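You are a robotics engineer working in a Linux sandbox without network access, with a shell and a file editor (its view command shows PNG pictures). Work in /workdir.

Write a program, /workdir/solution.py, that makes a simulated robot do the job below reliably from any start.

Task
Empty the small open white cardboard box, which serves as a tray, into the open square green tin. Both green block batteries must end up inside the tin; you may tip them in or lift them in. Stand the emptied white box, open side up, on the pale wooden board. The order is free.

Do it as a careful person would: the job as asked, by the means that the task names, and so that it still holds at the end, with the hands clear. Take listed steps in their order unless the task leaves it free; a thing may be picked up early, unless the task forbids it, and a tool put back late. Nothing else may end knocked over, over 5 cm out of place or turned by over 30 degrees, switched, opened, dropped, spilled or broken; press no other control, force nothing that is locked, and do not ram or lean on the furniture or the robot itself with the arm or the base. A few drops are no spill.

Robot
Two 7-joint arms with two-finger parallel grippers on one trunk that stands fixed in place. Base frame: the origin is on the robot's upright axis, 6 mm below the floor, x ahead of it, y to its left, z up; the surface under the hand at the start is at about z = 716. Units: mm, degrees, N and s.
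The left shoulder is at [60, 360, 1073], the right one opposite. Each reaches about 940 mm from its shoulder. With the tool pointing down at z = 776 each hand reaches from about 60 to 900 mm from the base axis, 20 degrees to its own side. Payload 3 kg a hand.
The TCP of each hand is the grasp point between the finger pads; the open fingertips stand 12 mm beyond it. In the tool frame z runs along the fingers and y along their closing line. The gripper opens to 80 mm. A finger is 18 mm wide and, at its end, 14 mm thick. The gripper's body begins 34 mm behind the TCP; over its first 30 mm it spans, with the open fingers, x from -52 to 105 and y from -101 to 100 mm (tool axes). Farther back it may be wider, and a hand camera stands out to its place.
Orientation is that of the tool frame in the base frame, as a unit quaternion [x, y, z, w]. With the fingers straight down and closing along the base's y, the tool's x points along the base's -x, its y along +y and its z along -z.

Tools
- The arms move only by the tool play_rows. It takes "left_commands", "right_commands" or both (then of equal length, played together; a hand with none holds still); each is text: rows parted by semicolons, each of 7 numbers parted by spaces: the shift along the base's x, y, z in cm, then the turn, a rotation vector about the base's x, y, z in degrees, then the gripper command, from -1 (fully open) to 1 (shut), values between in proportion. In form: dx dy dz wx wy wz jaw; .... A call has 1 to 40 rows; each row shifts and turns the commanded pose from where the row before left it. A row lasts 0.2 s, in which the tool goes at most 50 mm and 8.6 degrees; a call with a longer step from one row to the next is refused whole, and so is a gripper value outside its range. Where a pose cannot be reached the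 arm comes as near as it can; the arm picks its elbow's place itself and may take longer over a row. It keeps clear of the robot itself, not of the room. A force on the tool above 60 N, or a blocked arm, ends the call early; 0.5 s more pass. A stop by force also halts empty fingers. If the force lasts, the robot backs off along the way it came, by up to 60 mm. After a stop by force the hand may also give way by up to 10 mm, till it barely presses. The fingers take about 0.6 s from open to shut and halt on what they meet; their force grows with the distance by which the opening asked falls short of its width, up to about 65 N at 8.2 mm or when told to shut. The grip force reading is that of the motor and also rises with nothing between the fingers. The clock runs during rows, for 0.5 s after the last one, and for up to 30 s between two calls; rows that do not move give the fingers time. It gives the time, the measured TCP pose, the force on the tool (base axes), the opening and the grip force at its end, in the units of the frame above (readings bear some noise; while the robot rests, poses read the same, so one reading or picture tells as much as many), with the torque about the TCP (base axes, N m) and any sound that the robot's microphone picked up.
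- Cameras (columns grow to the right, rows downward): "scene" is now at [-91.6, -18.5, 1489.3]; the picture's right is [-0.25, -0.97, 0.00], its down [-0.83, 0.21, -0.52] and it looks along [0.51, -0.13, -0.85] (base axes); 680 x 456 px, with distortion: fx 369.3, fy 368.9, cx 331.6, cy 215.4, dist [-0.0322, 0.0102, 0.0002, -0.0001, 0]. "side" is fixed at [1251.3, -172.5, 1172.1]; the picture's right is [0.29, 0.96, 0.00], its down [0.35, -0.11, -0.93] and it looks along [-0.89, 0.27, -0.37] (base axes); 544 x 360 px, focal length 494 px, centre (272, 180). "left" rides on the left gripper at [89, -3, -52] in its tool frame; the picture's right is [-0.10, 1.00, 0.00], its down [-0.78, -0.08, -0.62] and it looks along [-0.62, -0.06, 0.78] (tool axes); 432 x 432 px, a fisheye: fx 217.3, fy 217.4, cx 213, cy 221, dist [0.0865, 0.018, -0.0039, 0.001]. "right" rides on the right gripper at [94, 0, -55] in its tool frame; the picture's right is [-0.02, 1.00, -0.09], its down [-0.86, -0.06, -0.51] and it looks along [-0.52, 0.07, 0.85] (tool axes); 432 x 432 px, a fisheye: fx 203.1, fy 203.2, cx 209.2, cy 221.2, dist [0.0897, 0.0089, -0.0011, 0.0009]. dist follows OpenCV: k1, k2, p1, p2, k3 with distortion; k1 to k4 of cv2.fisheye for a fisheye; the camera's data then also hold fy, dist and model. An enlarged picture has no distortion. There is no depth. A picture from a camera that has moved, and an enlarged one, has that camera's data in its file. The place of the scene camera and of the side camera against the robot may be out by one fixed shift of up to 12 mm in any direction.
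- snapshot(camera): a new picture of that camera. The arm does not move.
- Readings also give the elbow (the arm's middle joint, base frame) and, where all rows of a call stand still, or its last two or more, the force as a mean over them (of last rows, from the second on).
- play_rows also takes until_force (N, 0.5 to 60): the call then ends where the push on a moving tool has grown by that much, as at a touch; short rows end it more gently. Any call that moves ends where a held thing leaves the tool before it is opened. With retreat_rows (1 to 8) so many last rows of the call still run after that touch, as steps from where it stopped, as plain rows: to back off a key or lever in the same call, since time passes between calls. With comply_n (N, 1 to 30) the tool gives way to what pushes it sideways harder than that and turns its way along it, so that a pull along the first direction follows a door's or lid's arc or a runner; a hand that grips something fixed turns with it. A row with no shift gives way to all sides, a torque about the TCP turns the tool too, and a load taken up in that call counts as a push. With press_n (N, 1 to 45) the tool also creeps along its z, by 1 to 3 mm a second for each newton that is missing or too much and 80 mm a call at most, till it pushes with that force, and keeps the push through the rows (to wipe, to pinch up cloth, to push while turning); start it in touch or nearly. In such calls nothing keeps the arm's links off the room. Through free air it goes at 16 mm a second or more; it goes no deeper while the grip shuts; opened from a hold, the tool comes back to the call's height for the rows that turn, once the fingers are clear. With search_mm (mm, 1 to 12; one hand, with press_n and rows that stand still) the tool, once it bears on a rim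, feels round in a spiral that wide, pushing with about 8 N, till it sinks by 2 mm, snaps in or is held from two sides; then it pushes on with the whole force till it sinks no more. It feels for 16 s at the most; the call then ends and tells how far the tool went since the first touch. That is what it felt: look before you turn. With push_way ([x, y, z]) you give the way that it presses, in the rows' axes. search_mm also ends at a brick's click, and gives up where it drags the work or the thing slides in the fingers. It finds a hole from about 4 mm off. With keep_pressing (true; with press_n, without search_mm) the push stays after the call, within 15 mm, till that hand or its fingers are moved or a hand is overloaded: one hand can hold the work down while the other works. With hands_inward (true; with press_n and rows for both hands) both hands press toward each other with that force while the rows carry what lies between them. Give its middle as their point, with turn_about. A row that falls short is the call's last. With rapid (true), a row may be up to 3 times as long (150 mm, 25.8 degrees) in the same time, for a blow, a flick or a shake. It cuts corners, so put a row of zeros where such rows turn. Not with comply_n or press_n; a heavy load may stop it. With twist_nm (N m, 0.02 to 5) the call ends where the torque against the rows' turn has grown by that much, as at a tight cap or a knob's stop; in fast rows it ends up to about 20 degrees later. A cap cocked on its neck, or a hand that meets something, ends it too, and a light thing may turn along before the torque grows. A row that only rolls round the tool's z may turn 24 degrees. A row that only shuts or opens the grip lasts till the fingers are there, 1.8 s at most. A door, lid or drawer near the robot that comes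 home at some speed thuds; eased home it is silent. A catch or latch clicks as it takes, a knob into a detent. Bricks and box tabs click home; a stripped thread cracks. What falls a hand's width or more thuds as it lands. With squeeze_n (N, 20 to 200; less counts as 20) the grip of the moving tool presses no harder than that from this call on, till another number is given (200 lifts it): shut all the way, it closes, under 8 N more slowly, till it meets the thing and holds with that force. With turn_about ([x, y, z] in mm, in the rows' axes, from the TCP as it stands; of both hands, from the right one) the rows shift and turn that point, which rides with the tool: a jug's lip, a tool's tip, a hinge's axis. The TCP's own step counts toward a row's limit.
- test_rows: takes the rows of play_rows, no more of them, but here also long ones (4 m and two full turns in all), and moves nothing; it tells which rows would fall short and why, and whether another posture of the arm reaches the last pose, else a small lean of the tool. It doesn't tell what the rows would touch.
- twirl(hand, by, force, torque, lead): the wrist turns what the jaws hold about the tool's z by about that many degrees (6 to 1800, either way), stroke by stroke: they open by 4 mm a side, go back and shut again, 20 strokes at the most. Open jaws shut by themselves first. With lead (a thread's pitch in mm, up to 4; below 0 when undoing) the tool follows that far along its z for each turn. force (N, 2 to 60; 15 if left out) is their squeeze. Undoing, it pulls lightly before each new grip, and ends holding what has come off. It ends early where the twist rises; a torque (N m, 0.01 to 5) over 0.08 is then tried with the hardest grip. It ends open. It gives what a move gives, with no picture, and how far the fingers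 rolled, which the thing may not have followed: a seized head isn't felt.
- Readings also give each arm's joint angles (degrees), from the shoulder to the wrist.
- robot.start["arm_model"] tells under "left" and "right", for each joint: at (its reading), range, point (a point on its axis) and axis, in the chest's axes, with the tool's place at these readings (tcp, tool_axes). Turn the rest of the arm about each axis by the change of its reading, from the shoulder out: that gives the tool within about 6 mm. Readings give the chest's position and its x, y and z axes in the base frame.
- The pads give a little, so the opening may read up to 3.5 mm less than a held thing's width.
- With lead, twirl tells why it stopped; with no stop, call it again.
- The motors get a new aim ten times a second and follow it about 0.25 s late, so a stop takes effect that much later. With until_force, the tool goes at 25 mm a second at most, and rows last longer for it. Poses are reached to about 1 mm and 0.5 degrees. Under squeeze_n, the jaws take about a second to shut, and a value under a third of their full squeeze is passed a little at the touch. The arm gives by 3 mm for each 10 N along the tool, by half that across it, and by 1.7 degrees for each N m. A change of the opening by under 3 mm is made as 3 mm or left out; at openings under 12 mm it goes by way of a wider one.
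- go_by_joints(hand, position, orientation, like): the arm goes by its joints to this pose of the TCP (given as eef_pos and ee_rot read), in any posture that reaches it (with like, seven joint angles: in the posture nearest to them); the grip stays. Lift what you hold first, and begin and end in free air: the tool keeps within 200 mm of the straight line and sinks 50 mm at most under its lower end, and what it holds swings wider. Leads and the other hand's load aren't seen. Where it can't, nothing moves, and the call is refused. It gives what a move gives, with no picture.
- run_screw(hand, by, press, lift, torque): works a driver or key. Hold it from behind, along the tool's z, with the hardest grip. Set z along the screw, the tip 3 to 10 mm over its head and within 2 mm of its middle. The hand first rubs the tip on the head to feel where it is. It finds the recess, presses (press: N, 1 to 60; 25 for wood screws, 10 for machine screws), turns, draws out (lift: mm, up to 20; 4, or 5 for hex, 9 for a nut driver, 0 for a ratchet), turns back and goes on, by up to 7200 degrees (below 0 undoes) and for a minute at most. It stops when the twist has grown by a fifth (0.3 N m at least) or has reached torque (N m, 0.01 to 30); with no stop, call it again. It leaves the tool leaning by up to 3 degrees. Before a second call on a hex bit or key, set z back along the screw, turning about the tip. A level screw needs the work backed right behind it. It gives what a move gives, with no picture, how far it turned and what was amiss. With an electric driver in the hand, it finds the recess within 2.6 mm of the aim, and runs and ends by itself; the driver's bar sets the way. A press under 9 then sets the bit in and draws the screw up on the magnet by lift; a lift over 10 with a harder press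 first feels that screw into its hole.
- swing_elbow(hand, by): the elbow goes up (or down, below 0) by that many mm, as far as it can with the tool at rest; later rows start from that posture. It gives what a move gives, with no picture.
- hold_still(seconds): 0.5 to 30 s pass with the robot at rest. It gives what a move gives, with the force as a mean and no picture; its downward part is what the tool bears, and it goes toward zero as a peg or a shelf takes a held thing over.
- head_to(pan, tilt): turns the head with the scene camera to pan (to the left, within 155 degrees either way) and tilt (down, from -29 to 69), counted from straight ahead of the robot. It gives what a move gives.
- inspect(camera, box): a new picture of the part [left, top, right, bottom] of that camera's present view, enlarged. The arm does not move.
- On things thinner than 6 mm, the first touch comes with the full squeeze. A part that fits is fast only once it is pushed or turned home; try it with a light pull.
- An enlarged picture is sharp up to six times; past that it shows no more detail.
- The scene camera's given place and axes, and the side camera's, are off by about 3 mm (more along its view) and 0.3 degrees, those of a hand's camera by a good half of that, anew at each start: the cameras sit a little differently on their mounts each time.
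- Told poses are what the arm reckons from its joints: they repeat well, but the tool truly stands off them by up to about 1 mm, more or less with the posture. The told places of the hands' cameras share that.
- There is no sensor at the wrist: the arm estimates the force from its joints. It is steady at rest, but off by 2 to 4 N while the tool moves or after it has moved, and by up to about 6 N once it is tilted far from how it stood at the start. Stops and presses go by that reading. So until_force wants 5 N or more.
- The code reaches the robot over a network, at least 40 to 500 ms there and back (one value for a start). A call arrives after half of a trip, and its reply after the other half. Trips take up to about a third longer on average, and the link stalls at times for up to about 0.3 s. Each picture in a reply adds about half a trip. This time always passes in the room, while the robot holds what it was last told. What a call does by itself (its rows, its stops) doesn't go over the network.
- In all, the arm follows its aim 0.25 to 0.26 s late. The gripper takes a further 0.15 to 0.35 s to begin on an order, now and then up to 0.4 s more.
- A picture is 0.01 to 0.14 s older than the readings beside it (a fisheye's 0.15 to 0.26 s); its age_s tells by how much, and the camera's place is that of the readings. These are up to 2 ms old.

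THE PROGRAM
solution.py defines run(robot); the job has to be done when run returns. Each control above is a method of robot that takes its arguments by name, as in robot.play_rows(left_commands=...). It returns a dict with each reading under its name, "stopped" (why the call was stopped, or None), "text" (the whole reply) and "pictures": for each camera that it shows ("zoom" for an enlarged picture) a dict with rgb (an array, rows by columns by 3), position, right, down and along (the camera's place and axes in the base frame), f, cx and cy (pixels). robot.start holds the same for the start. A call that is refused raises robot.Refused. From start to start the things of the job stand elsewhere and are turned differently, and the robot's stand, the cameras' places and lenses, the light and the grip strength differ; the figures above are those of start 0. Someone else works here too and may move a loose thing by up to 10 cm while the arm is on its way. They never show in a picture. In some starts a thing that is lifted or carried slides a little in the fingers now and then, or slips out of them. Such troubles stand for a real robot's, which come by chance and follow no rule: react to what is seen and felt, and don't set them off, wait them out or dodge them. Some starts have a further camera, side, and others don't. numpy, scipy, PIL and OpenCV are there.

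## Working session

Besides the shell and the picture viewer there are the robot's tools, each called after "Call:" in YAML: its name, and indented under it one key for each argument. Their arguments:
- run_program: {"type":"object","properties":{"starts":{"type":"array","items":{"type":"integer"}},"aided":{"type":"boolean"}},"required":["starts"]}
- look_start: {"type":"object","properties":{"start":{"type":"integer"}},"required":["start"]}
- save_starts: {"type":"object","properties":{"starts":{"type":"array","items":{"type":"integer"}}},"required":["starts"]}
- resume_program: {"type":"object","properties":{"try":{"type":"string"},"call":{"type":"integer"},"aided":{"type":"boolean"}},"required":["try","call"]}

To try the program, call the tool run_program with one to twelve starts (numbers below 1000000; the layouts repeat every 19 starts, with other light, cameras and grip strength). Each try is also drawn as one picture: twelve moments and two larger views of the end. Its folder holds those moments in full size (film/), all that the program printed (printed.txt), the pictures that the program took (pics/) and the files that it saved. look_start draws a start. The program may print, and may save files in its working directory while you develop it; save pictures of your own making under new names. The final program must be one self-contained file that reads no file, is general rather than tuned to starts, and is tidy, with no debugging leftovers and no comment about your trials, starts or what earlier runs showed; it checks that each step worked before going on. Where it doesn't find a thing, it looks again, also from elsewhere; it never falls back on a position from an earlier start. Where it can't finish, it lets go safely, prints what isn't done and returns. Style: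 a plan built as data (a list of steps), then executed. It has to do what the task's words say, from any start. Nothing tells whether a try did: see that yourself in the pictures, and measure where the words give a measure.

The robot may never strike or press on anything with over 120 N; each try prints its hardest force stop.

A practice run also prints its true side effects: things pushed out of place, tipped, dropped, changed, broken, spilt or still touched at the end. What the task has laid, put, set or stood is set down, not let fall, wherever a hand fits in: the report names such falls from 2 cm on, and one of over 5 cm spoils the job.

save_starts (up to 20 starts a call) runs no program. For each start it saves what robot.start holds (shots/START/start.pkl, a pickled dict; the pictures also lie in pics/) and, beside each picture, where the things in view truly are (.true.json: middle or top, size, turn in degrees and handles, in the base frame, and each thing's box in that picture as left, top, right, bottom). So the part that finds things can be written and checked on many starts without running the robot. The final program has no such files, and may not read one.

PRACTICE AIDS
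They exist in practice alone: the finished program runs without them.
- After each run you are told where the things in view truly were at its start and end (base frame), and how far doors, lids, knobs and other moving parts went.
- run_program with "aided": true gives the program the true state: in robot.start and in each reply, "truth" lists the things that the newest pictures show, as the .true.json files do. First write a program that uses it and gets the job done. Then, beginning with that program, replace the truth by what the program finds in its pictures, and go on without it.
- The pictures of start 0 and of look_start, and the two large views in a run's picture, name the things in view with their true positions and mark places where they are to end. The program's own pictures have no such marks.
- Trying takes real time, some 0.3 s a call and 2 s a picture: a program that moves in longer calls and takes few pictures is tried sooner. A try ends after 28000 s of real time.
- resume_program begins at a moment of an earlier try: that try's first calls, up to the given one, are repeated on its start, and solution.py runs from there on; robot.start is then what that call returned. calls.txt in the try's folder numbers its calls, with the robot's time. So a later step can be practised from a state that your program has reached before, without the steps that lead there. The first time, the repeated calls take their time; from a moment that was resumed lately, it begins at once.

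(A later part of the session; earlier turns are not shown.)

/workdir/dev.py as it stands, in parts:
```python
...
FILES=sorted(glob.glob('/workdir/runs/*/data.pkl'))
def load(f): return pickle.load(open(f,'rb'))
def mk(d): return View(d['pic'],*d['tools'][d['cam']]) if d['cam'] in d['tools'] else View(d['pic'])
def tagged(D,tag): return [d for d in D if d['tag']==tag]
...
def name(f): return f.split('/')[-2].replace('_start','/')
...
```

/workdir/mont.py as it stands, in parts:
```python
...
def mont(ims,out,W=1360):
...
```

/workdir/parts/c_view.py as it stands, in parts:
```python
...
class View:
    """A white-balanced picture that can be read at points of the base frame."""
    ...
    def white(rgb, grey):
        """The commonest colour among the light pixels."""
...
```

View /workdir/pics/a.png

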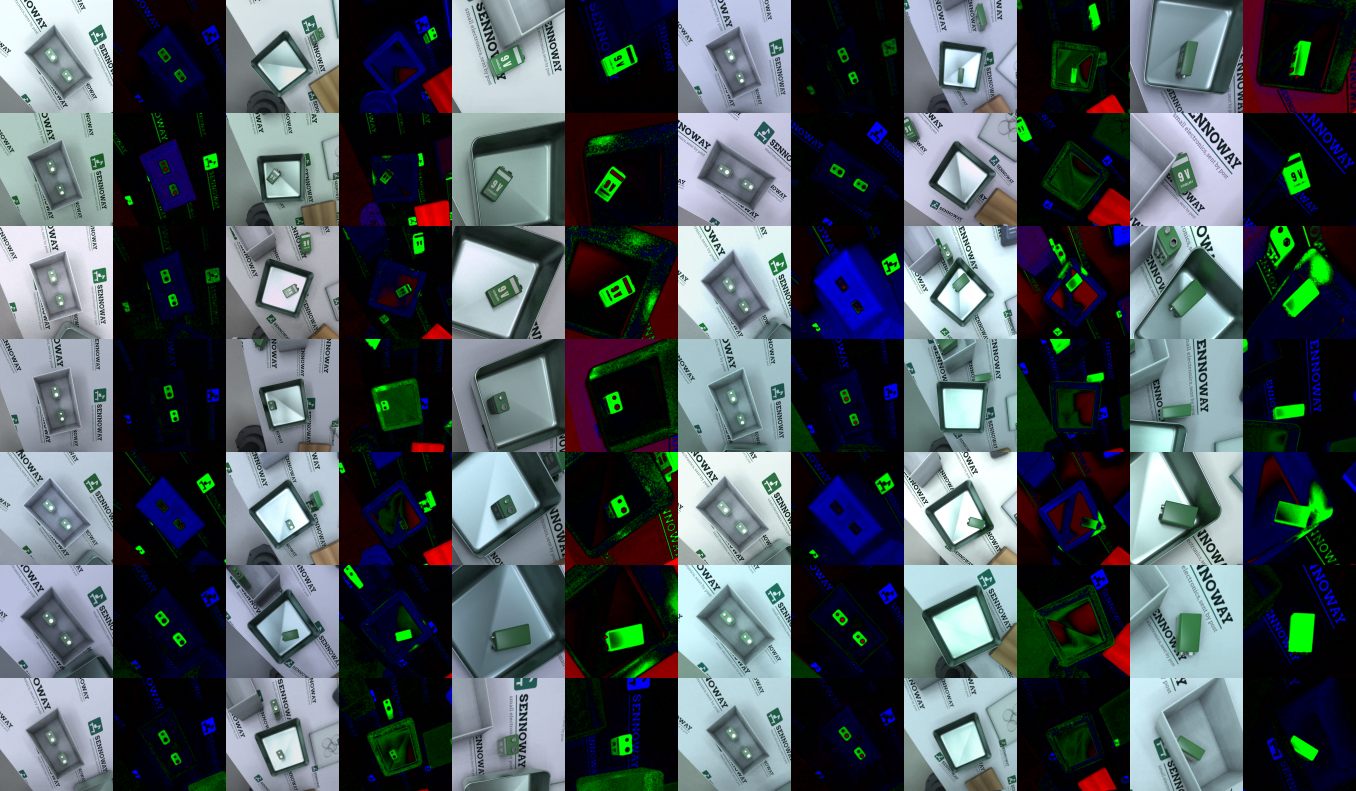

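```bash
cd /workdir && ls && for f in parts/*.py; do echo "#### $f"; cat $f; done; cat dev.py dev_common.py mont.py
```

```text
dev.py
dev_common.py
exp
mont.py
parts
pics
runs
shots
solution.py
start0
#### parts/a_head.py
"""Empty the white box into the green tin and stand the box on the wooden board."""
import itertools
from dataclasses import dataclass, field, replace

import cv2
import numpy as np
from scipy.optimize import least_squares, minimize
from scipy.spatial.transform import Rotation

#### parts/b_geom.py

# ---------------------------------------------------------------- frames (mm, degrees)

UP = np.array([0.0, 0.0, 1.0])
FINGERS_DOWN = np.diag([-1.0, 1.0, -1.0, 1.0])
inverse = np.linalg.inv
norm = np.linalg.norm


def frame(origin=(0, 0, 0), roll=0.0, pitch=0.0, yaw=0.0):
    pose = np.eye(4)
    pose[:3, :3] = Rotation.from_euler("xyz", [roll, pitch, yaw], degrees=True).as_matrix()
    pose[:3, 3] = origin
    return pose


def raised(pose, by):
    return frame(UP * by) @ pose


def at_height(pose, z):
    return raised(pose, z - pose[2, 3])


def apply(pose, points):
    return np.asarray(points, float) @ pose[:3, :3].T + pose[:3, 3]


def heading(vector):
    return np.degrees(np.arctan2(vector[1], vector[0]))


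def direction(angle):
    return np.array([np.cos(np.radians(angle)), np.sin(np.radians(angle)), 0.0])


def wrap(angle, period=360.0):
    return (angle + period / 2) % period - period / 2


def turn_between(start, end):
    return Rotation.from_matrix(end[:3, :3] @ start[:3, :3].T).as_rotvec(degrees=True)


def level_grid(centre, half, step):
    """Points of a level square around centre; rows run along y, columns along x."""
    ticks = np.arange(-half, half + step / 2, step)
    x, y = np.meshgrid(ticks, ticks)
    return np.dstack([x, y, np.zeros_like(x)]) + centre

#### parts/c_view.py

# ---------------------------------------------------------------- pictures

FISHEYE_LIMIT = np.radians(57)


def project(camera, points):
    """Pixel columns and rows of base-frame points, and their angles from the camera's axis."""
    local = (points - camera["position"]) @ np.array([camera["right"], camera["down"], camera["along"]]).T
    radius = np.hypot(local[..., 0], local[..., 1]) + 1e-9
    angle = np.arctan2(radius, local[..., 2])
    if camera.get("model") == "fisheye":
        ideal, terms = angle, camera["dist"]
    else:
        ideal, terms = np.tan(np.minimum(angle, 1.3)), camera.get("dist", ())[:2]
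    scale = ideal * np.polyval([*terms[::-1], 1.0], ideal ** 2) / radius
    return (camera["cx"] + camera["f"] * scale * local[..., 0],
            camera["cy"] + camera.get("fy", camera["f"]) * scale * local[..., 1], angle)


def ramp(value, zero_at, one_at):
    return np.clip((value - zero_at) / (one_at - zero_at), 0, 1)


class View:
    """A white-balanced picture that can be read at points of the base frame."""

    def __init__(self, picture, hand=None, opening=0.0):
        self.camera, self.hand, self.opening = picture, hand, opening
        self.eye = np.asarray(picture["position"])
        rgb = cv2.GaussianBlur(picture["rgb"].astype(np.float32), (0, 0), 0.8)
        grey = rgb.mean(axis=2)
        self.shade = np.log(grey + 25)
        rgb = cv2.GaussianBlur(rgb, (0, 0), 1.0) + 6
        red, green, blue = np.log(rgb / self.white(rgb, grey)).transpose(2, 0, 1)
        self.tint = np.dstack([green - red, green - blue])

    @staticmethod
    def white(rgb, grey):
        """The commonest colour among the light pixels."""
        light = rgb[grey >= 0.6 * np.percentile(grey, 90)][::7]
        tint = np.log(light[:, [1]] / light[:, [0, 2]])
        near = np.ones(len(light), bool)
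        for _ in range(3):
            distance = norm(tint - np.median(tint[near], axis=0), axis=1)
            near = distance <= np.percentile(distance, 40)
        return np.median(light[near], axis=0)

    def read(self, layer, points):
        """The layer's values at the points, and which of the points are in view."""
        image = getattr(self, layer)
        columns, rows, angle = project(self.camera, points)
        seen = ((angle < FISHEYE_LIMIT) & (columns > 0) & (rows > 0) & (columns < image.shape[1] - 1)
                & (rows < image.shape[0] - 1) & ~self.behind_hand(points))
        maps = [a.reshape(-1, a.shape[-1]).astype(np.float32) for a in (columns, rows)]
        values = cv2.remap(image, *maps, cv2.INTER_LINEAR, borderMode=cv2.BORDER_REPLICATE)
        return values.reshape(seen.shape + image.shape[2:]), seen

    def behind_hand(self, points):
        """Which points the camera's own gripper hides."""
        if self.hand is None:
            return np.zeros(points.shape[:-1], bool)
        eye = apply(inverse(self.hand), self.eye)
        ray = (points - self.eye) @ self.hand[:3, :3]
        travel = (eye[0] - 10) / np.maximum(-ray[..., 0], 1e-6)
        aside = np.abs(eye[1] + travel * ray[..., 1]) - self.opening / 2
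        ahead = eye[2] + travel * ray[..., 2]
        fingers = (ahead < 15) & (aside > -4 - self.opening / 8) & (aside < 31 - 13 * ramp(ahead, -20, 0))
        return fingers | (ahead < -26)

#### parts/e_arm.py

# ---------------------------------------------------------------- arms

WIDE_OPEN = 80.0
WRIST_BEHIND_TCP = 207.0
WRIST_OFFSET = 88.0
ARM_LENGTH = 719.0
LOOK_LEAN = 18.0        # at this lean the free part of the hand camera's view is centred below it
TOUCH_N = 10.0          # clear of the drift of the force estimate


class Trouble(Exception):
    """A step did not work; the scene has to be looked at again."""


class Arm:
    def __init__(self, rig, name):
        self.rig, self.name = rig, name
        self.side = 1.0 if name == "left" else -1.0
        start = rig.robot.start
        self.shoulder = np.add(start["chest position"], start["arm_model"][name]["point"][0])
        self.jaws = WIDE_OPEN

    def reading(self, what):
        return self.rig.readings[f"{self.name}_{what}"]

    @property
    def opening(self):
        return self.reading("opening")

    @property
    def pose(self):
        pose = frame(self.reading("eef_pos"))
        pose[:3, :3] = Rotation.from_quat(self.reading("ee_rot")).as_matrix()
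        return pose

    def attitude(self, pose):
        """The tool's yaw, unwound to suit the last joint, and its lean as a rotation vector."""
        lean, _ = Rotation.align_vectors([pose[:3, 2]], [-UP])
        yaw = heading(lean.inv().apply(-pose[:3, 0]))
        middle = self.middle_yaw(pose[:3, 3])
        return middle + wrap(yaw - middle), lean.as_rotvec(degrees=True)

    def middle_yaw(self, point):
        """The tool's yaw over this point with the last joint in the middle of its range."""
        return heading(point - self.shoulder) - 45 * self.side

    def spare_reach(self, pose):
        axis = pose[:3, 2]
        span = pose[:3, 3] - WRIST_BEHIND_TCP * axis - self.shoulder
        along = span @ axis
        return ARM_LENGTH - np.hypot(along, norm(span - along * axis) - WRIST_OFFSET)

    def spare_twist(self, pose):
        return 155 - abs(wrap(heading(pose[:3, 1]) - 90 - self.middle_yaw(pose[:3, 3])))

    def between(self, start, end, step, turn):
        """Poses that lead from start to end, at most step mm and about turn degrees apart."""
        (yaw0, lean0), (yaw1, lean1) = self.attitude(start), self.attitude(end)
        shift = end[:3, 3] - start[:3, 3]
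        angle = abs(yaw1 - yaw0) + norm(lean1 - lean0)
        count = max(1, int(np.ceil(max(norm(shift) / step, angle / turn))))
        for share in np.arange(1, count + 1) / count:
            pose = frame(start[:3, 3] + share * shift)
            pose[:3, :3] = Rotation.from_rotvec(lean0 + share * (lean1 - lean0), degrees=True).as_matrix()
            yield pose @ frame(yaw=yaw0 + share * (yaw1 - yaw0)) @ FINGERS_DOWN

    def rows(self, waypoints, step, turn):
        poses = [self.pose]
        for waypoint in waypoints:
            poses += list(self.between(poses[-1], waypoint, step, turn))
        jaw = 1 - 2 * self.jaws / WIDE_OPEN
        return [" ".join(f"{value:.4f}" for value in (*(b[:3, 3] - a[:3, 3]) / 10, *turn_between(a, b), jaw))
                for a, b in zip(poses, poses[1:])]

    def can_follow(self, waypoints):
        try:
            reply = self.rig.robot.test_rows(**{f"{self.name}_commands": ";".join(self.rows(waypoints, 200, 40))})
        except self.rig.robot.Refused:
            return False
        return "every row is in reach" in reply["text"]

    def play(self, waypoints, jaws=None, step=40.0, turn=8.0, **options):
        """Go through the waypoints; returns why the arm stopped early, or None."""
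        if jaws is not None:
            self.jaws = min(jaws, WIDE_OPEN)
        rows = self.rows(waypoints, step, turn)
        for first in range(0, len(rows), 40):
            commands = {f"{self.name}_commands": ";".join(rows[first:first + 40])}
            stopped = self.rig.call("play_rows", **commands, **options)["stopped"]
            if stopped:
                return stopped
        return None

    def move(self, *waypoints, **options):
        stopped = self.play(waypoints, **options)
        if stopped:
            raise Trouble(stopped)
        goal = waypoints[-1]
        if norm(self.pose[:3, 3] - goal[:3, 3]) > 6 or norm(turn_between(self.pose, goal)) > 4:
            raise Trouble(f"the {self.name} hand fell short of its pose")

    def set_jaws(self, opening):
        self.play([self.pose] * 2, jaws=opening)

    def viewing_pose(self, eye):
        """The tool pose that puts the hand camera at eye, looking down, with little turning."""
        outward = heading(eye - self.shoulder)
        present = self.attitude(self.pose)[0]
        poses = [frame(eye, yaw=yaw) @ frame(pitch=LOOK_LEAN) @ FINGERS_DOWN @ frame(-self.camera_place)
                 for yaw in sorted(outward - self.side * np.arange(100, 181, 10), key=lambda yaw: abs(yaw - present))]
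        return max(poses, key=lambda pose: min(self.spare_reach(pose), 25))

    @property
    def camera_place(self):
        start = self.rig.robot.start
        offset = start["pictures"][self.name]["position"] - start[f"{self.name}_eef_pos"]
        return Rotation.from_quat(start[f"{self.name}_ee_rot"]).inv().apply(offset)

import glob,pickle,time,sys,os
src=''.join(open(f).read() for f in sorted(glob.glob('/workdir/parts/*.py')))
open('/tmp/_sol.py','w').write(src)
exec(compile(src,'/tmp/_sol.py','exec'))
from mont import mont
FILES=sorted(glob.glob('/workdir/runs/*/data.pkl'))
def load(f): return pickle.load(open(f,'rb'))
def mk(d): return View(d['pic'],*d['tools'][d['cam']]) if d['cam'] in d['tools'] else View(d['pic'])
def tagged(D,tag): return [d for d in D if d['tag']==tag]
def things(d,n):
    t=d['truth']; t=t['things'] if isinstance(t,dict) else t
    return [x for x in t if x['name']==n]
def thing(ds,n):
    for d in ds[::-1]:
        if things(d,n): return things(d,n)[0]
def name(f): return f.split('/')[-2].replace('_start','/')
def tframe(t): return frame([*t['centre'][:2],t['foot_top_z'][1]],yaw=t['yaw'])
import json,pickle,glob,numpy as np
def truth(s):
    T={}
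    for f in sorted(glob.glob(f'/workdir/shots/{s}/pics/*.true.json')):
        for t in json.load(open(f))['things']:
            key=(t['name'],tuple(t.get('centre',t.get('top'))))
            T[key]=t
    return list(T.values())
def start(s): return pickle.load(open(f'/workdir/shots/{s}/start.pkl','rb'))
import cv2,numpy as np,sys
def mont(ims,out,W=1360):
    rows=[];cur=[];w=0
    for i in ims:
        if w+i.shape[1]>W and cur: rows.append(cur);cur=[];w=0
        cur.append(i);w+=i.shape[1]
    rows.append(cur)
    R=[]
    Wm=max(sum(i.shape[1] for i in r) for r in rows)
    for r in rows:
        h=max(i.shape[0] for i in r)
        x=np.hstack([np.pad(i,((0,h-i.shape[0]),(0,0),(0,0))) for i in r])
        R.append(np.pad(x,((0,0),(0,Wm-x.shape[1]),(0,0))))
    cv2.imwrite(out,np.vstack(R))
if __name__=='__main__':
    mont([cv2.imread(f) for f in sys.argv[2:]],sys.argv[1])
```

```bash
cd /workdir && cat exp/collect.py; cat exp/lift2.py; cat exp/base.py
```

```text
import pickle
class Rig:
    def __init__(s,robot): s.robot=robot; s.readings=dict(robot.start)
    def call(s,name,**k):
        r=getattr(s.robot,name)(**k); s.readings.update(r); return r
def pix(c,P):
    v=(np.array(P)-c['position'])@np.array([c['right'],c['down'],c['along']]).T
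    r=np.hypot(v[:,0],v[:,1]); th=np.arctan2(r,v[:,2])
    if c['model']=='fisheye': d=th*(1+sum(k*th**(2*i+2) for i,k in enumerate(c['dist'])))
    else: d=np.tan(th)
    return np.c_[c['cx']+c['f']*d*v[:,0]/r,c['cy']+c['f']*d*v[:,1]/r]
def run(robot):
    rig=Rig(robot); L=Arm(rig,'left'); R=Arm(rig,'right'); D=[]
    rng=np.random.default_rng(int(robot.start['pictures']['left']['rgb'].sum()))
    def things(n):
        t=rig.readings['truth']; t=t['things'] if isinstance(t,dict) else t
        return [x for x in t if x['name']==n]
    def keep(tag,cam,r):
        D.append(dict(tag=tag,cam=cam,pic=list(r['pictures'].values())[0],truth=r['truth'],tools={a.name:(a.pose,a.opening) for a in(L,R)}))
    def snap(tag,cam): keep(tag,cam,rig.call('snapshot',camera=cam))
    def zoom(tag,cam,c,rad):
        p=dict(robot.start['pictures'][cam])
        if cam!='scene':
            a=L if cam=='left' else R
            T0=frame(robot.start[cam+'_eef_pos']); T0[:3,:3]=Rotation.from_quat(robot.start[cam+'_ee_rot']).as_matrix()
            M=a.pose@inverse(T0); p['position']=apply(M,p['position'])
            for k in('right','down','along'): p[k]=M[:3,:3]@p[k]
        uv=pix(p,[np.array(c)+rad*direction(a) for a in range(0,360,30)])
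        h,w=p['rgb'].shape[:2]
        lo=np.clip(uv.min(0),0,[w-20,h-20]);hi=np.clip(uv.max(0),lo+20,[w,h])
        keep(tag,cam,rig.call('inspect',camera=cam,box=[int(v) for v in(*lo,*hi)]))
    def eye(e,arm=L):
        s=arm.play([arm.viewing_pose(np.array(e,float))],jaws=80)
        err=norm(apply(arm.pose,arm.camera_place)-e)
        if s or err>4: print('eye',e,s,err)
    def close(tag,c,rad,hgt=200,offs=((0,0),(-45,55),(-20,-70))):
        for o in offs:
            eye(np.add(c,[*o,hgt])); zoom(tag,'left',c,rad)
    try:
        z=(L.pose[2,3]+R.pose[2,3])/2
        R.play([frame((330,-470,z+30),yaw=25)@FINGERS_DOWN])
        def survey(tag):
            for e in((520,150),(740,150),(740,-130),(520,-130)):
                eye([*e,z+70]); snap(tag,'left')
        survey('survey')
        top=lambda t:np.array([*t['centre'][:2],t['foot_top_z'][1]])
        box=things('inner box')[0]; tin=things('biscuit tin')[0]; board=things('pine board')[0]
        close('board',top(board),130,240,((0,40),(70,0)))
        close('tin',top(tin),125,220,((0,0),(-45,55)))
        close('box',top(box),100)
        for k in range(2):
            t=min([t for t in things('block battery') if t['tilt']<5 and norm(np.subtract(t['centre'],box['centre'])[:2])<45] or [None],key=lambda t:t['centre'][0] if t else 0)
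            if t is None: break
            A=frame(top(t)-[0,0,5],yaw=t['yaw']%180-180)@frame(pitch=25)@FINGERS_DOWN
            L.play([raised(A,45)],jaws=27); zoom('hover','left',top(box),100)
            s=L.play([A],step=10,until_force=10)
            if s: print('down',s,L.pose[:3,3]-A[:3,3])
            L.set_jaws(0)
            if not L.play([raised(A,80)],step=20):
                mode=rng.choice(['box','table','table','tin']) if k else rng.choice(['table','tin','tin'])
                b,c=top(box),top(tin)
                if mode=='box': q=b+[*rng.uniform(-25,25,2),0]
                elif mode=='tin': q=c+[*rng.uniform(-35,35,2),0]
                else: q=c+direction(heading(b-c)+rng.uniform(-70,20))*rng.uniform(85,125)
                P=A.copy(); P[:3,3]=[*q[:2],A[2,3]+80]
                if rng.random()<.6: P=frame(P[:3,3])@frame(roll=rng.uniform(-20,20),pitch=rng.uniform(-20,20))@frame(-P[:3,3])@P
                L.play([P],step=25)
                if mode=='tin':
                    for cam in('left','right','scene'): zoom('carry',cam,c,150)
            L.set_jaws(50); L.play([raised(L.pose,60)])
        survey('mess')
        for k,t in enumerate(things('block battery')):
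            if t['centre'][2]>600: close('bat%d'%k,np.add(t['centre'],[*rng.uniform(-10,10,2),0]),70,210)
        close('tin2',top(things('biscuit tin')[0]),125,220,((0,0),(-45,55)))
        box=things('inner box')[0]
        close('box2',top(box),100)
        l,w,h=box['size']
        G=frame((0,-w/2+1,-12),pitch=20)@FINGERS_DOWN
        A=frame(top(box),yaw=box['yaw']%180-180)@G
        P=frame(top(board)+[0,0,h],yaw=(board['yaw']+90)%180-180)@G
        L.play([raised(A,45)],jaws=20); L.play([A],step=10,until_force=10); L.set_jaws(0)
        if not L.play([raised(A,75),raised(P,55)],step=25):
            for cam in('left','right','scene'): zoom('carrybox',cam,top(board),150)
            o=frame((*rng.uniform(-45,45,2),0)) if rng.random()<.6 else frame()
            L.play([o@raised(P,55),o@raised(P,8)],step=15)
        L.set_jaws(30); L.play([raised(L.pose,80)])
        c=np.add(things('inner box')[0]['centre'],[0,0,30])
        close('end',c,140,230)
    finally:
        pickle.dump(D,open('data.pkl','wb'))
def run(robot):
    b=Bot(robot); h='left'
    log(b.tr())
    first={n:b.things(n)[0]['centre'] for n in('inner box','biscuit tin','pine board')}
    def moved(tag):
        for n,c in list(first.items()):
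            if b.things(n) and np.linalg.norm(np.subtract(b.things(n)[0]['centre'],c))>6:
                print('MOVED',tag,n,c,b.things(n)[0]['centre']); first[n]=b.things(n)[0]['centre']
    b.go('right',[F((480,-380,1100))@DOWN],80,tag='park')
    def box():
        t=b.things('inner box')[0]; return F((*t['centre'][:2],t['foot_top_z'][0]),z=(t['yaw']+60)%180-60),t['size']
    def rel(name):
        T=inv(b.pose(h)); return min([(T@[*t['centre'],1])[:3] for t in b.things(name)],key=np.linalg.norm)
    def piecewise(T,name,tag,n=3):
        A=b.pose(h)
        for k in range(1,n+1):
            M=np.eye(4); M[:3,3]=A[:3,3]+(T[:3,3]-A[:3,3])*k/n
            M[:3,:3]=Rot.from_rotvec(Rot.from_matrix(T[:3,:3]@A[:3,:3].T).as_rotvec()*k/n).as_matrix()@A[:3,:3]
            r0=rel(name)
            r=b.go(h,[M],0,step=15,tag=tag+str(np.round(M[:3,3])))
            if np.linalg.norm(rel(name)-r0)>2.5: print('SLID',name,tag,k,np.round(rel(name)-r0),r['left_opening'])
            if r['stopped']:
                b.go(h,[b.pose(h)]*3,0,tag='LOST'); print('LOST',tag,k,r['stopped'],b.tr()); robot.snapshot(camera='scene'); robot.snapshot(camera=h); return False
        return True
    for attempt in range(4):
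        tin=b.things('biscuit tin')[0]
        todo=[t for t in b.things('block battery') if np.linalg.norm(np.subtract(t['centre'],tin['centre'])[:2])>75 and t['tilt']<10]
        if not todo: break
        t=min(todo,key=lambda t:t['centre'][0])
        yaw=(t['yaw']+120)%180-120
        A=F((*t['centre'][:2],t['foot_top_z'][1]-3-1),z=yaw)@F(y=-20)@DOWN
        b.go(h,[F((0,0,50))@A],28,tag='hover'); moved('hover')
        b.go(h,[A],28,step=10,tag='down',until_force=12); moved('down')
        b.go(h,[b.pose(h)]*2,0,tag='shut'); moved('shut')
        P=F((*tin['centre'][:2],A[2,3]),z=yaw)@F((22 if len(todo)==2 else -22,0,0),y=-20)@DOWN
        if not(piecewise(F((0,0,80))@A,'block battery','lift') and piecewise(F((0,0,80))@P,'block battery','carry')):
            b.go(h,[F((0,0,50))@b.pose(h)],20,tag='lost');continue
        b.go(h,[F((0,0,12))@P],0,step=15,tag='lower'); moved('lower')
        b.go(h,[F((0,0,-8))@P],0,step=5,tag='set',until_force=10)
        b.go(h,[b.pose(h)]*2,32,tag='open')
        b.go(h,[F((0,0,70))@P],32,step=20,tag='up')
    for attempt in range(3):
        for k in range(2):
            B,(L,W,H)=box()
            G=F((0,W/2-1,H-10),y=-15)@DOWN
            b.go(h,[F((0,0,50))@B@G],20,tag='hover')
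        b.go(h,[B@G],20,step=10,tag='down',until_force=12); moved('boxdown')
        if np.abs(box()[0]-B).max()>3: b.go(h,[F((0,0,50))@B@G],20,tag='back'); continue
        b.go(h,[b.pose(h)]*2,0,tag='shut')
        t=b.things('pine board')[0]
        P=F((*t['centre'][:2],t['foot_top_z'][1]),z=20)
        first.pop('inner box',0)
        if not(piecewise(F((0,0,95))@B@G,'inner box','lift') and piecewise(F((0,0,75))@P@G,'inner box','carry',4)):
            b.go(h,[F((0,0,50))@b.pose(h)],20,tag='lost');continue
        b.go(h,[F((0,0,10))@P@G],0,step=15,tag='lower');moved('boxlower')
        b.go(h,[F((0,0,-5))@P@G],0,step=5,tag='set',until_force=10)
        b.go(h,[b.pose(h)]*2,20,tag='open')
        b.go(h,[F((0,0,60))@P@G],20,step=20,tag='up')
        break
import numpy as np, pickle, time
from scipy.spatial.transform import Rotation as Rot
LOG=open('log.txt','w')
def log(*a): print(*a,file=LOG,flush=True)
def F(p=(0,0,0),x=0,y=0,z=0):
    T=np.eye(4); T[:3,:3]=Rot.from_euler('xyz',[x,y,z],degrees=True).as_matrix(); T[:3,3]=p; return T
DOWN=np.diag([-1.,1,-1,1])
inv=np.linalg.inv
class Bot:
    def __init__(s,robot): s.robot=robot; s.r=robot.start
    def pose(s,h):
        T=np.eye(4); T[:3,:3]=Rot.from_quat(s.r[h+'_ee_rot']).as_matrix(); T[:3,3]=s.r[h+'_eef_pos']; return T
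    def rows(s,h,poses,opening,step,turn):
        out=[];A=s.pose(h)
        for B in poses:
            d=B[:3,3]-A[:3,3]; w=np.degrees(Rot.from_matrix(B[:3,:3]@A[:3,:3].T).as_rotvec())
            n=max(1,int(np.ceil(max(np.linalg.norm(d)/step,np.linalg.norm(w)/turn))))
            out+=[' '.join('%.4f'%v for v in [*(d/n/10),*(w/n),1-opening/40])]*n; A=B
        return out
    def test(s,h,poses): return s.robot.test_rows(**{h+'_commands':';'.join(s.rows(h,poses,0,1000,90))})['text']
    def go(s,h,poses,opening,step=35,turn=7,tag='',**k):
        R=s.rows(h,poses,opening,step,turn)
        for i in range(0,len(R),40):
            s.r=r=s.robot.play_rows(**{h+'_commands':';'.join(R[i:i+40])},**k)
            if r['stopped']: break
        extra={k:v for k,v in r.items() if not k.startswith(('left_','right_','chest','head','clock','text','truth','pictures','stopped')) and 'allow' not in k}
        log(tag,'t',r['clock'],'err',np.round(np.array(r[h+'_eef_pos'])-poses[-1][:3,3]),'open',r[h+'_opening'],r[h+'_grasp_force'],'F',r[h+'_wrist_force'],'q',np.round(r[h+'_joint angles']),r['stopped'],extra)
        log('      ',s.tr())
        return r
    def things(s,n):
        t=s.r['truth']; t=t['things'] if isinstance(t,dict) else t
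        return [x for x in t if x['name']==n]
    def tr(s): return ' | '.join('%s %s y%d t%d'%(n[-5:],[int(v) for v in x['centre']],x['yaw'],x['tilt']) for n in('inner box','block battery','biscuit tin','pine board') for x in s.things(n))
```

View /workdir/start0/pics/000_scene.png

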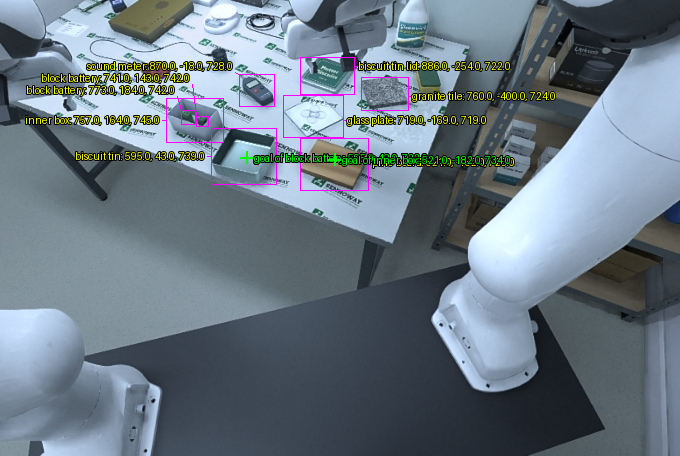

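```bash
cd /workdir && cat > t0.py <<'EOF'
from dev import *
print([name(f) for f in FILES])
D=load(FILES[3])
print([(d['tag'],d['cam'],d['pic']['rgb'].shape) for d in D])
print({k:v for k,v in D[0]['pic'].items() if k!='rgb'})
print({k:v for k,v in D[5]['pic'].items() if k!='rgb'})
print(D[0]['truth'])
ims=[]
for f in (FILES[3],FILES[7]):
    D=load(f)
    ims+=[cv2.resize(d['pic']['rgb'][...,::-1],(340,340)) for d in tagged(D,'survey')]
    ims+=[cv2.resize(d['pic']['rgb'][...,::-1],(340,340)) for d in tagged(D,'board')[:1]+tagged(D,'tin')[:1]+tagged(D,'box')[:2]]
mont(ims,'/tmp/m.png')
EOF
python3 t0.py
```

```text
['009/2', '009/4', '010/32', '010/33', '010/34', '010/35', '010/36', '010/37', '010/38', '010/39', '010/41', '010/43', '010/44', '010/45']
[('survey', 'left', (432, 432, 3)), ('survey', 'left', (432, 432, 3)), ('survey', 'left', (432, 432, 3)), ('survey', 'left', (432, 432, 3)), ('board', 'left', (432, 432, 3)), ('board', 'left', (432, 432, 3)), ('tin', 'left', (432, 432, 3)), ('tin', 'left', (432, 432, 3)), ('box', 'left', (432, 432, 3)), ('box', 'left', (432, 432, 3)), ('box', 'left', (432, 432, 3)), ('hover', 'left', (432, 432, 3)), ('hover', 'left', (432, 432, 3)), ('mess', 'left', (432, 432, 3)), ('mess', 'left', (432, 432, 3)), ('mess', 'left', (432, 432, 3)), ('mess', 'left', (432, 432, 3)), ('bat0', 'left', (432, 432, 3)), ('bat0', 'left', (432, 432, 3)), ('bat0', 'left', (432, 432, 3)), ('bat1', 'left', (432, 432, 3)), ('bat1', 'left', (432, 432, 3)), ('bat1', 'left', (432, 432, 3)), ('tin2', 'left', (432, 432, 3)), ('tin2', 'left', (432, 432, 3)), ('box2', 'left', (432, 432, 3)), ('box2', 'left', (432, 432, 3)), ('box2', 'left', (432, 432, 3)), ('carrybox', 'left', (432, 432, 3)), ('carrybox', 'right', (432, 432, 3)), ('carrybox', 'scene', (455,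 680, 3)), ('end', 'left', (432, 432, 3)), ('end', 'left', (432, 432, 3)), ('end', 'left', (432, 432, 3))]
{'position': array([ 519.5,  149. , 1241.5]), 'right': array([ 0.7829, -0.6221,  0.0034]), 'down': array([-0.607 , -0.7627,  0.2232]), 'along': array([-0.1363, -0.1768, -0.9748]), 'f': 201.1, 'cx': 216.8, 'cy': 212.2, 'fy': 201.2, 'dist': array([0.0908, 0.0053, 0.0024, 0.0005]), 'model': 'fisheye', 'age_s': 0.247}
{'position': array([ 585.3, -225.5, 1081.3]), 'right': array([-0.2118, -0.9773,  0.0012]), 'down': array([-0.9519,  0.2065,  0.2263]), 'along': array([-0.2214,  0.0468, -0.9741]), 'f': 391.5, 'cx': 190.4, 'cy': 222.5, 'age_s': 0.241}
[{'name': 'block battery', 'centre': [823.0, 191.0, 851.0], 'size': [28.0, 19.0, 52.0], 'yaw': -130.0, 'tilt': 0, 'foot_top_z': [825.0, 877.0]}, {'name': 'biscuit tin', 'centre': [646.0, -72.0, 850.0], 'size': [135.0, 135.0, 58.0], 'yaw': 53.0, 'tilt': 0, 'foot_top_z': [821.0, 879.0]}, {'name': 'block battery', 'centre': [785.0, 144.0, 851.0], 'size': [28.0, 19.0, 52.0], 'yaw': -130.0, 'tilt': 0, 'foot_top_z': [825.0, 877.0]}, {'name': 'inner box', 'centre': [804.0, 168.0, 855.0], 'size': [139.0, 86.0, 68.0], 'yaw': -130.0, 'tilt': 0, 'foot_top_z': [821.0, 888.0]}, {'name': 'pine board top', 'top': [515.0, -225.0, 842.0], 'size': [118.0, 161.0], 'yaw': -34.0}]
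```

View /tmp/m.png

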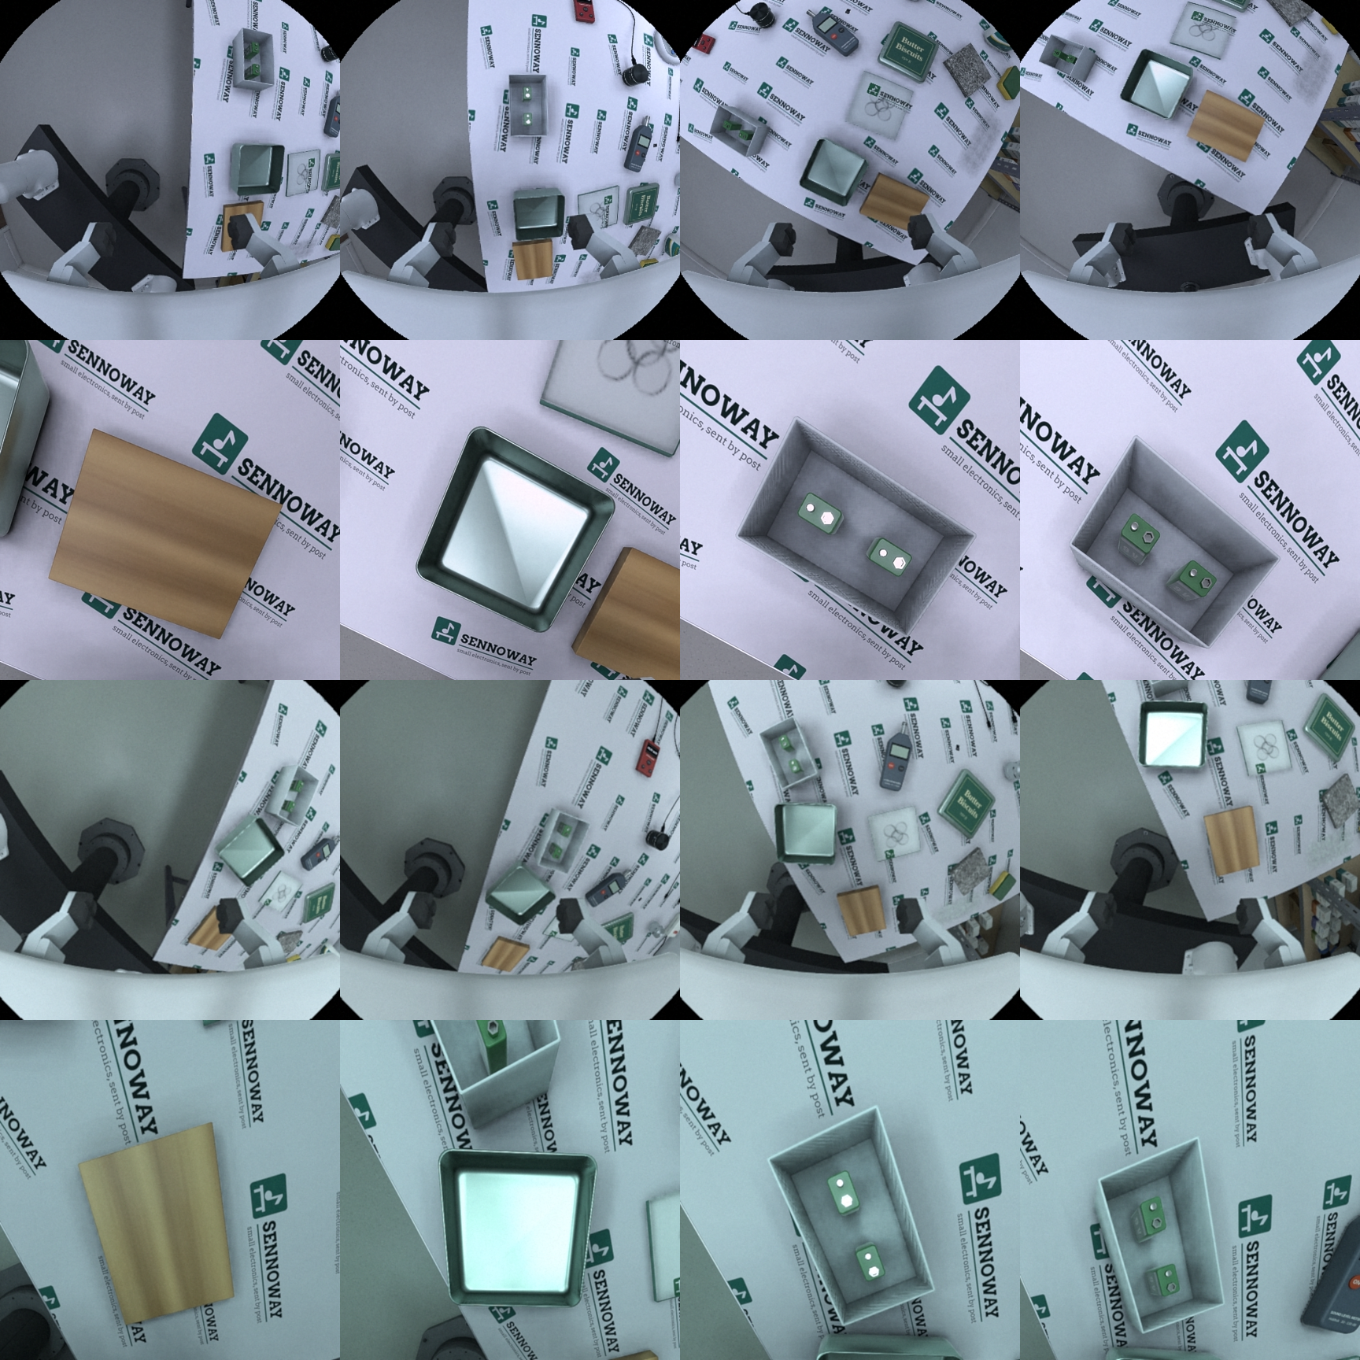

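```bash
cd /workdir && cat > t0.py <<'EOF'
from dev import *
ims=[]
for f in FILES:
    D=load(f)
    for tag in('bat0','bat1'):
        ds=tagged(D,tag)
        if not ds: continue
        d=ds[1]; v=mk(d)
        rgb=cv2.GaussianBlur(d['pic']['rgb'].astype(np.float32),(0,0),1.0)
        w=View.white(rgb+6,rgb.mean(2)); b=(rgb+6)/w
        g=np.minimum(b[...,1]-b[...,0],b[...,1]-b[...,2])
        g=cv2.applyColorMap(np.clip(g*1500+40,0,255).astype(np.uint8),cv2.COLORMAP_INFERNO)
        a=cv2.resize(d['pic']['rgb'][60:-60,60:-60,::-1],(170,170),interpolation=cv2.INTER_AREA); cv2.putText(a,name(f),(2,12),0,.4,(0,0,255))
        ims+=[a,cv2.resize(g[60:-60,60:-60],(170,170),interpolation=cv2.INTER_AREA)]
mont(ims,'/tmp/m.png')
EOF
python3 t0.py
```

```text
(no output)
```

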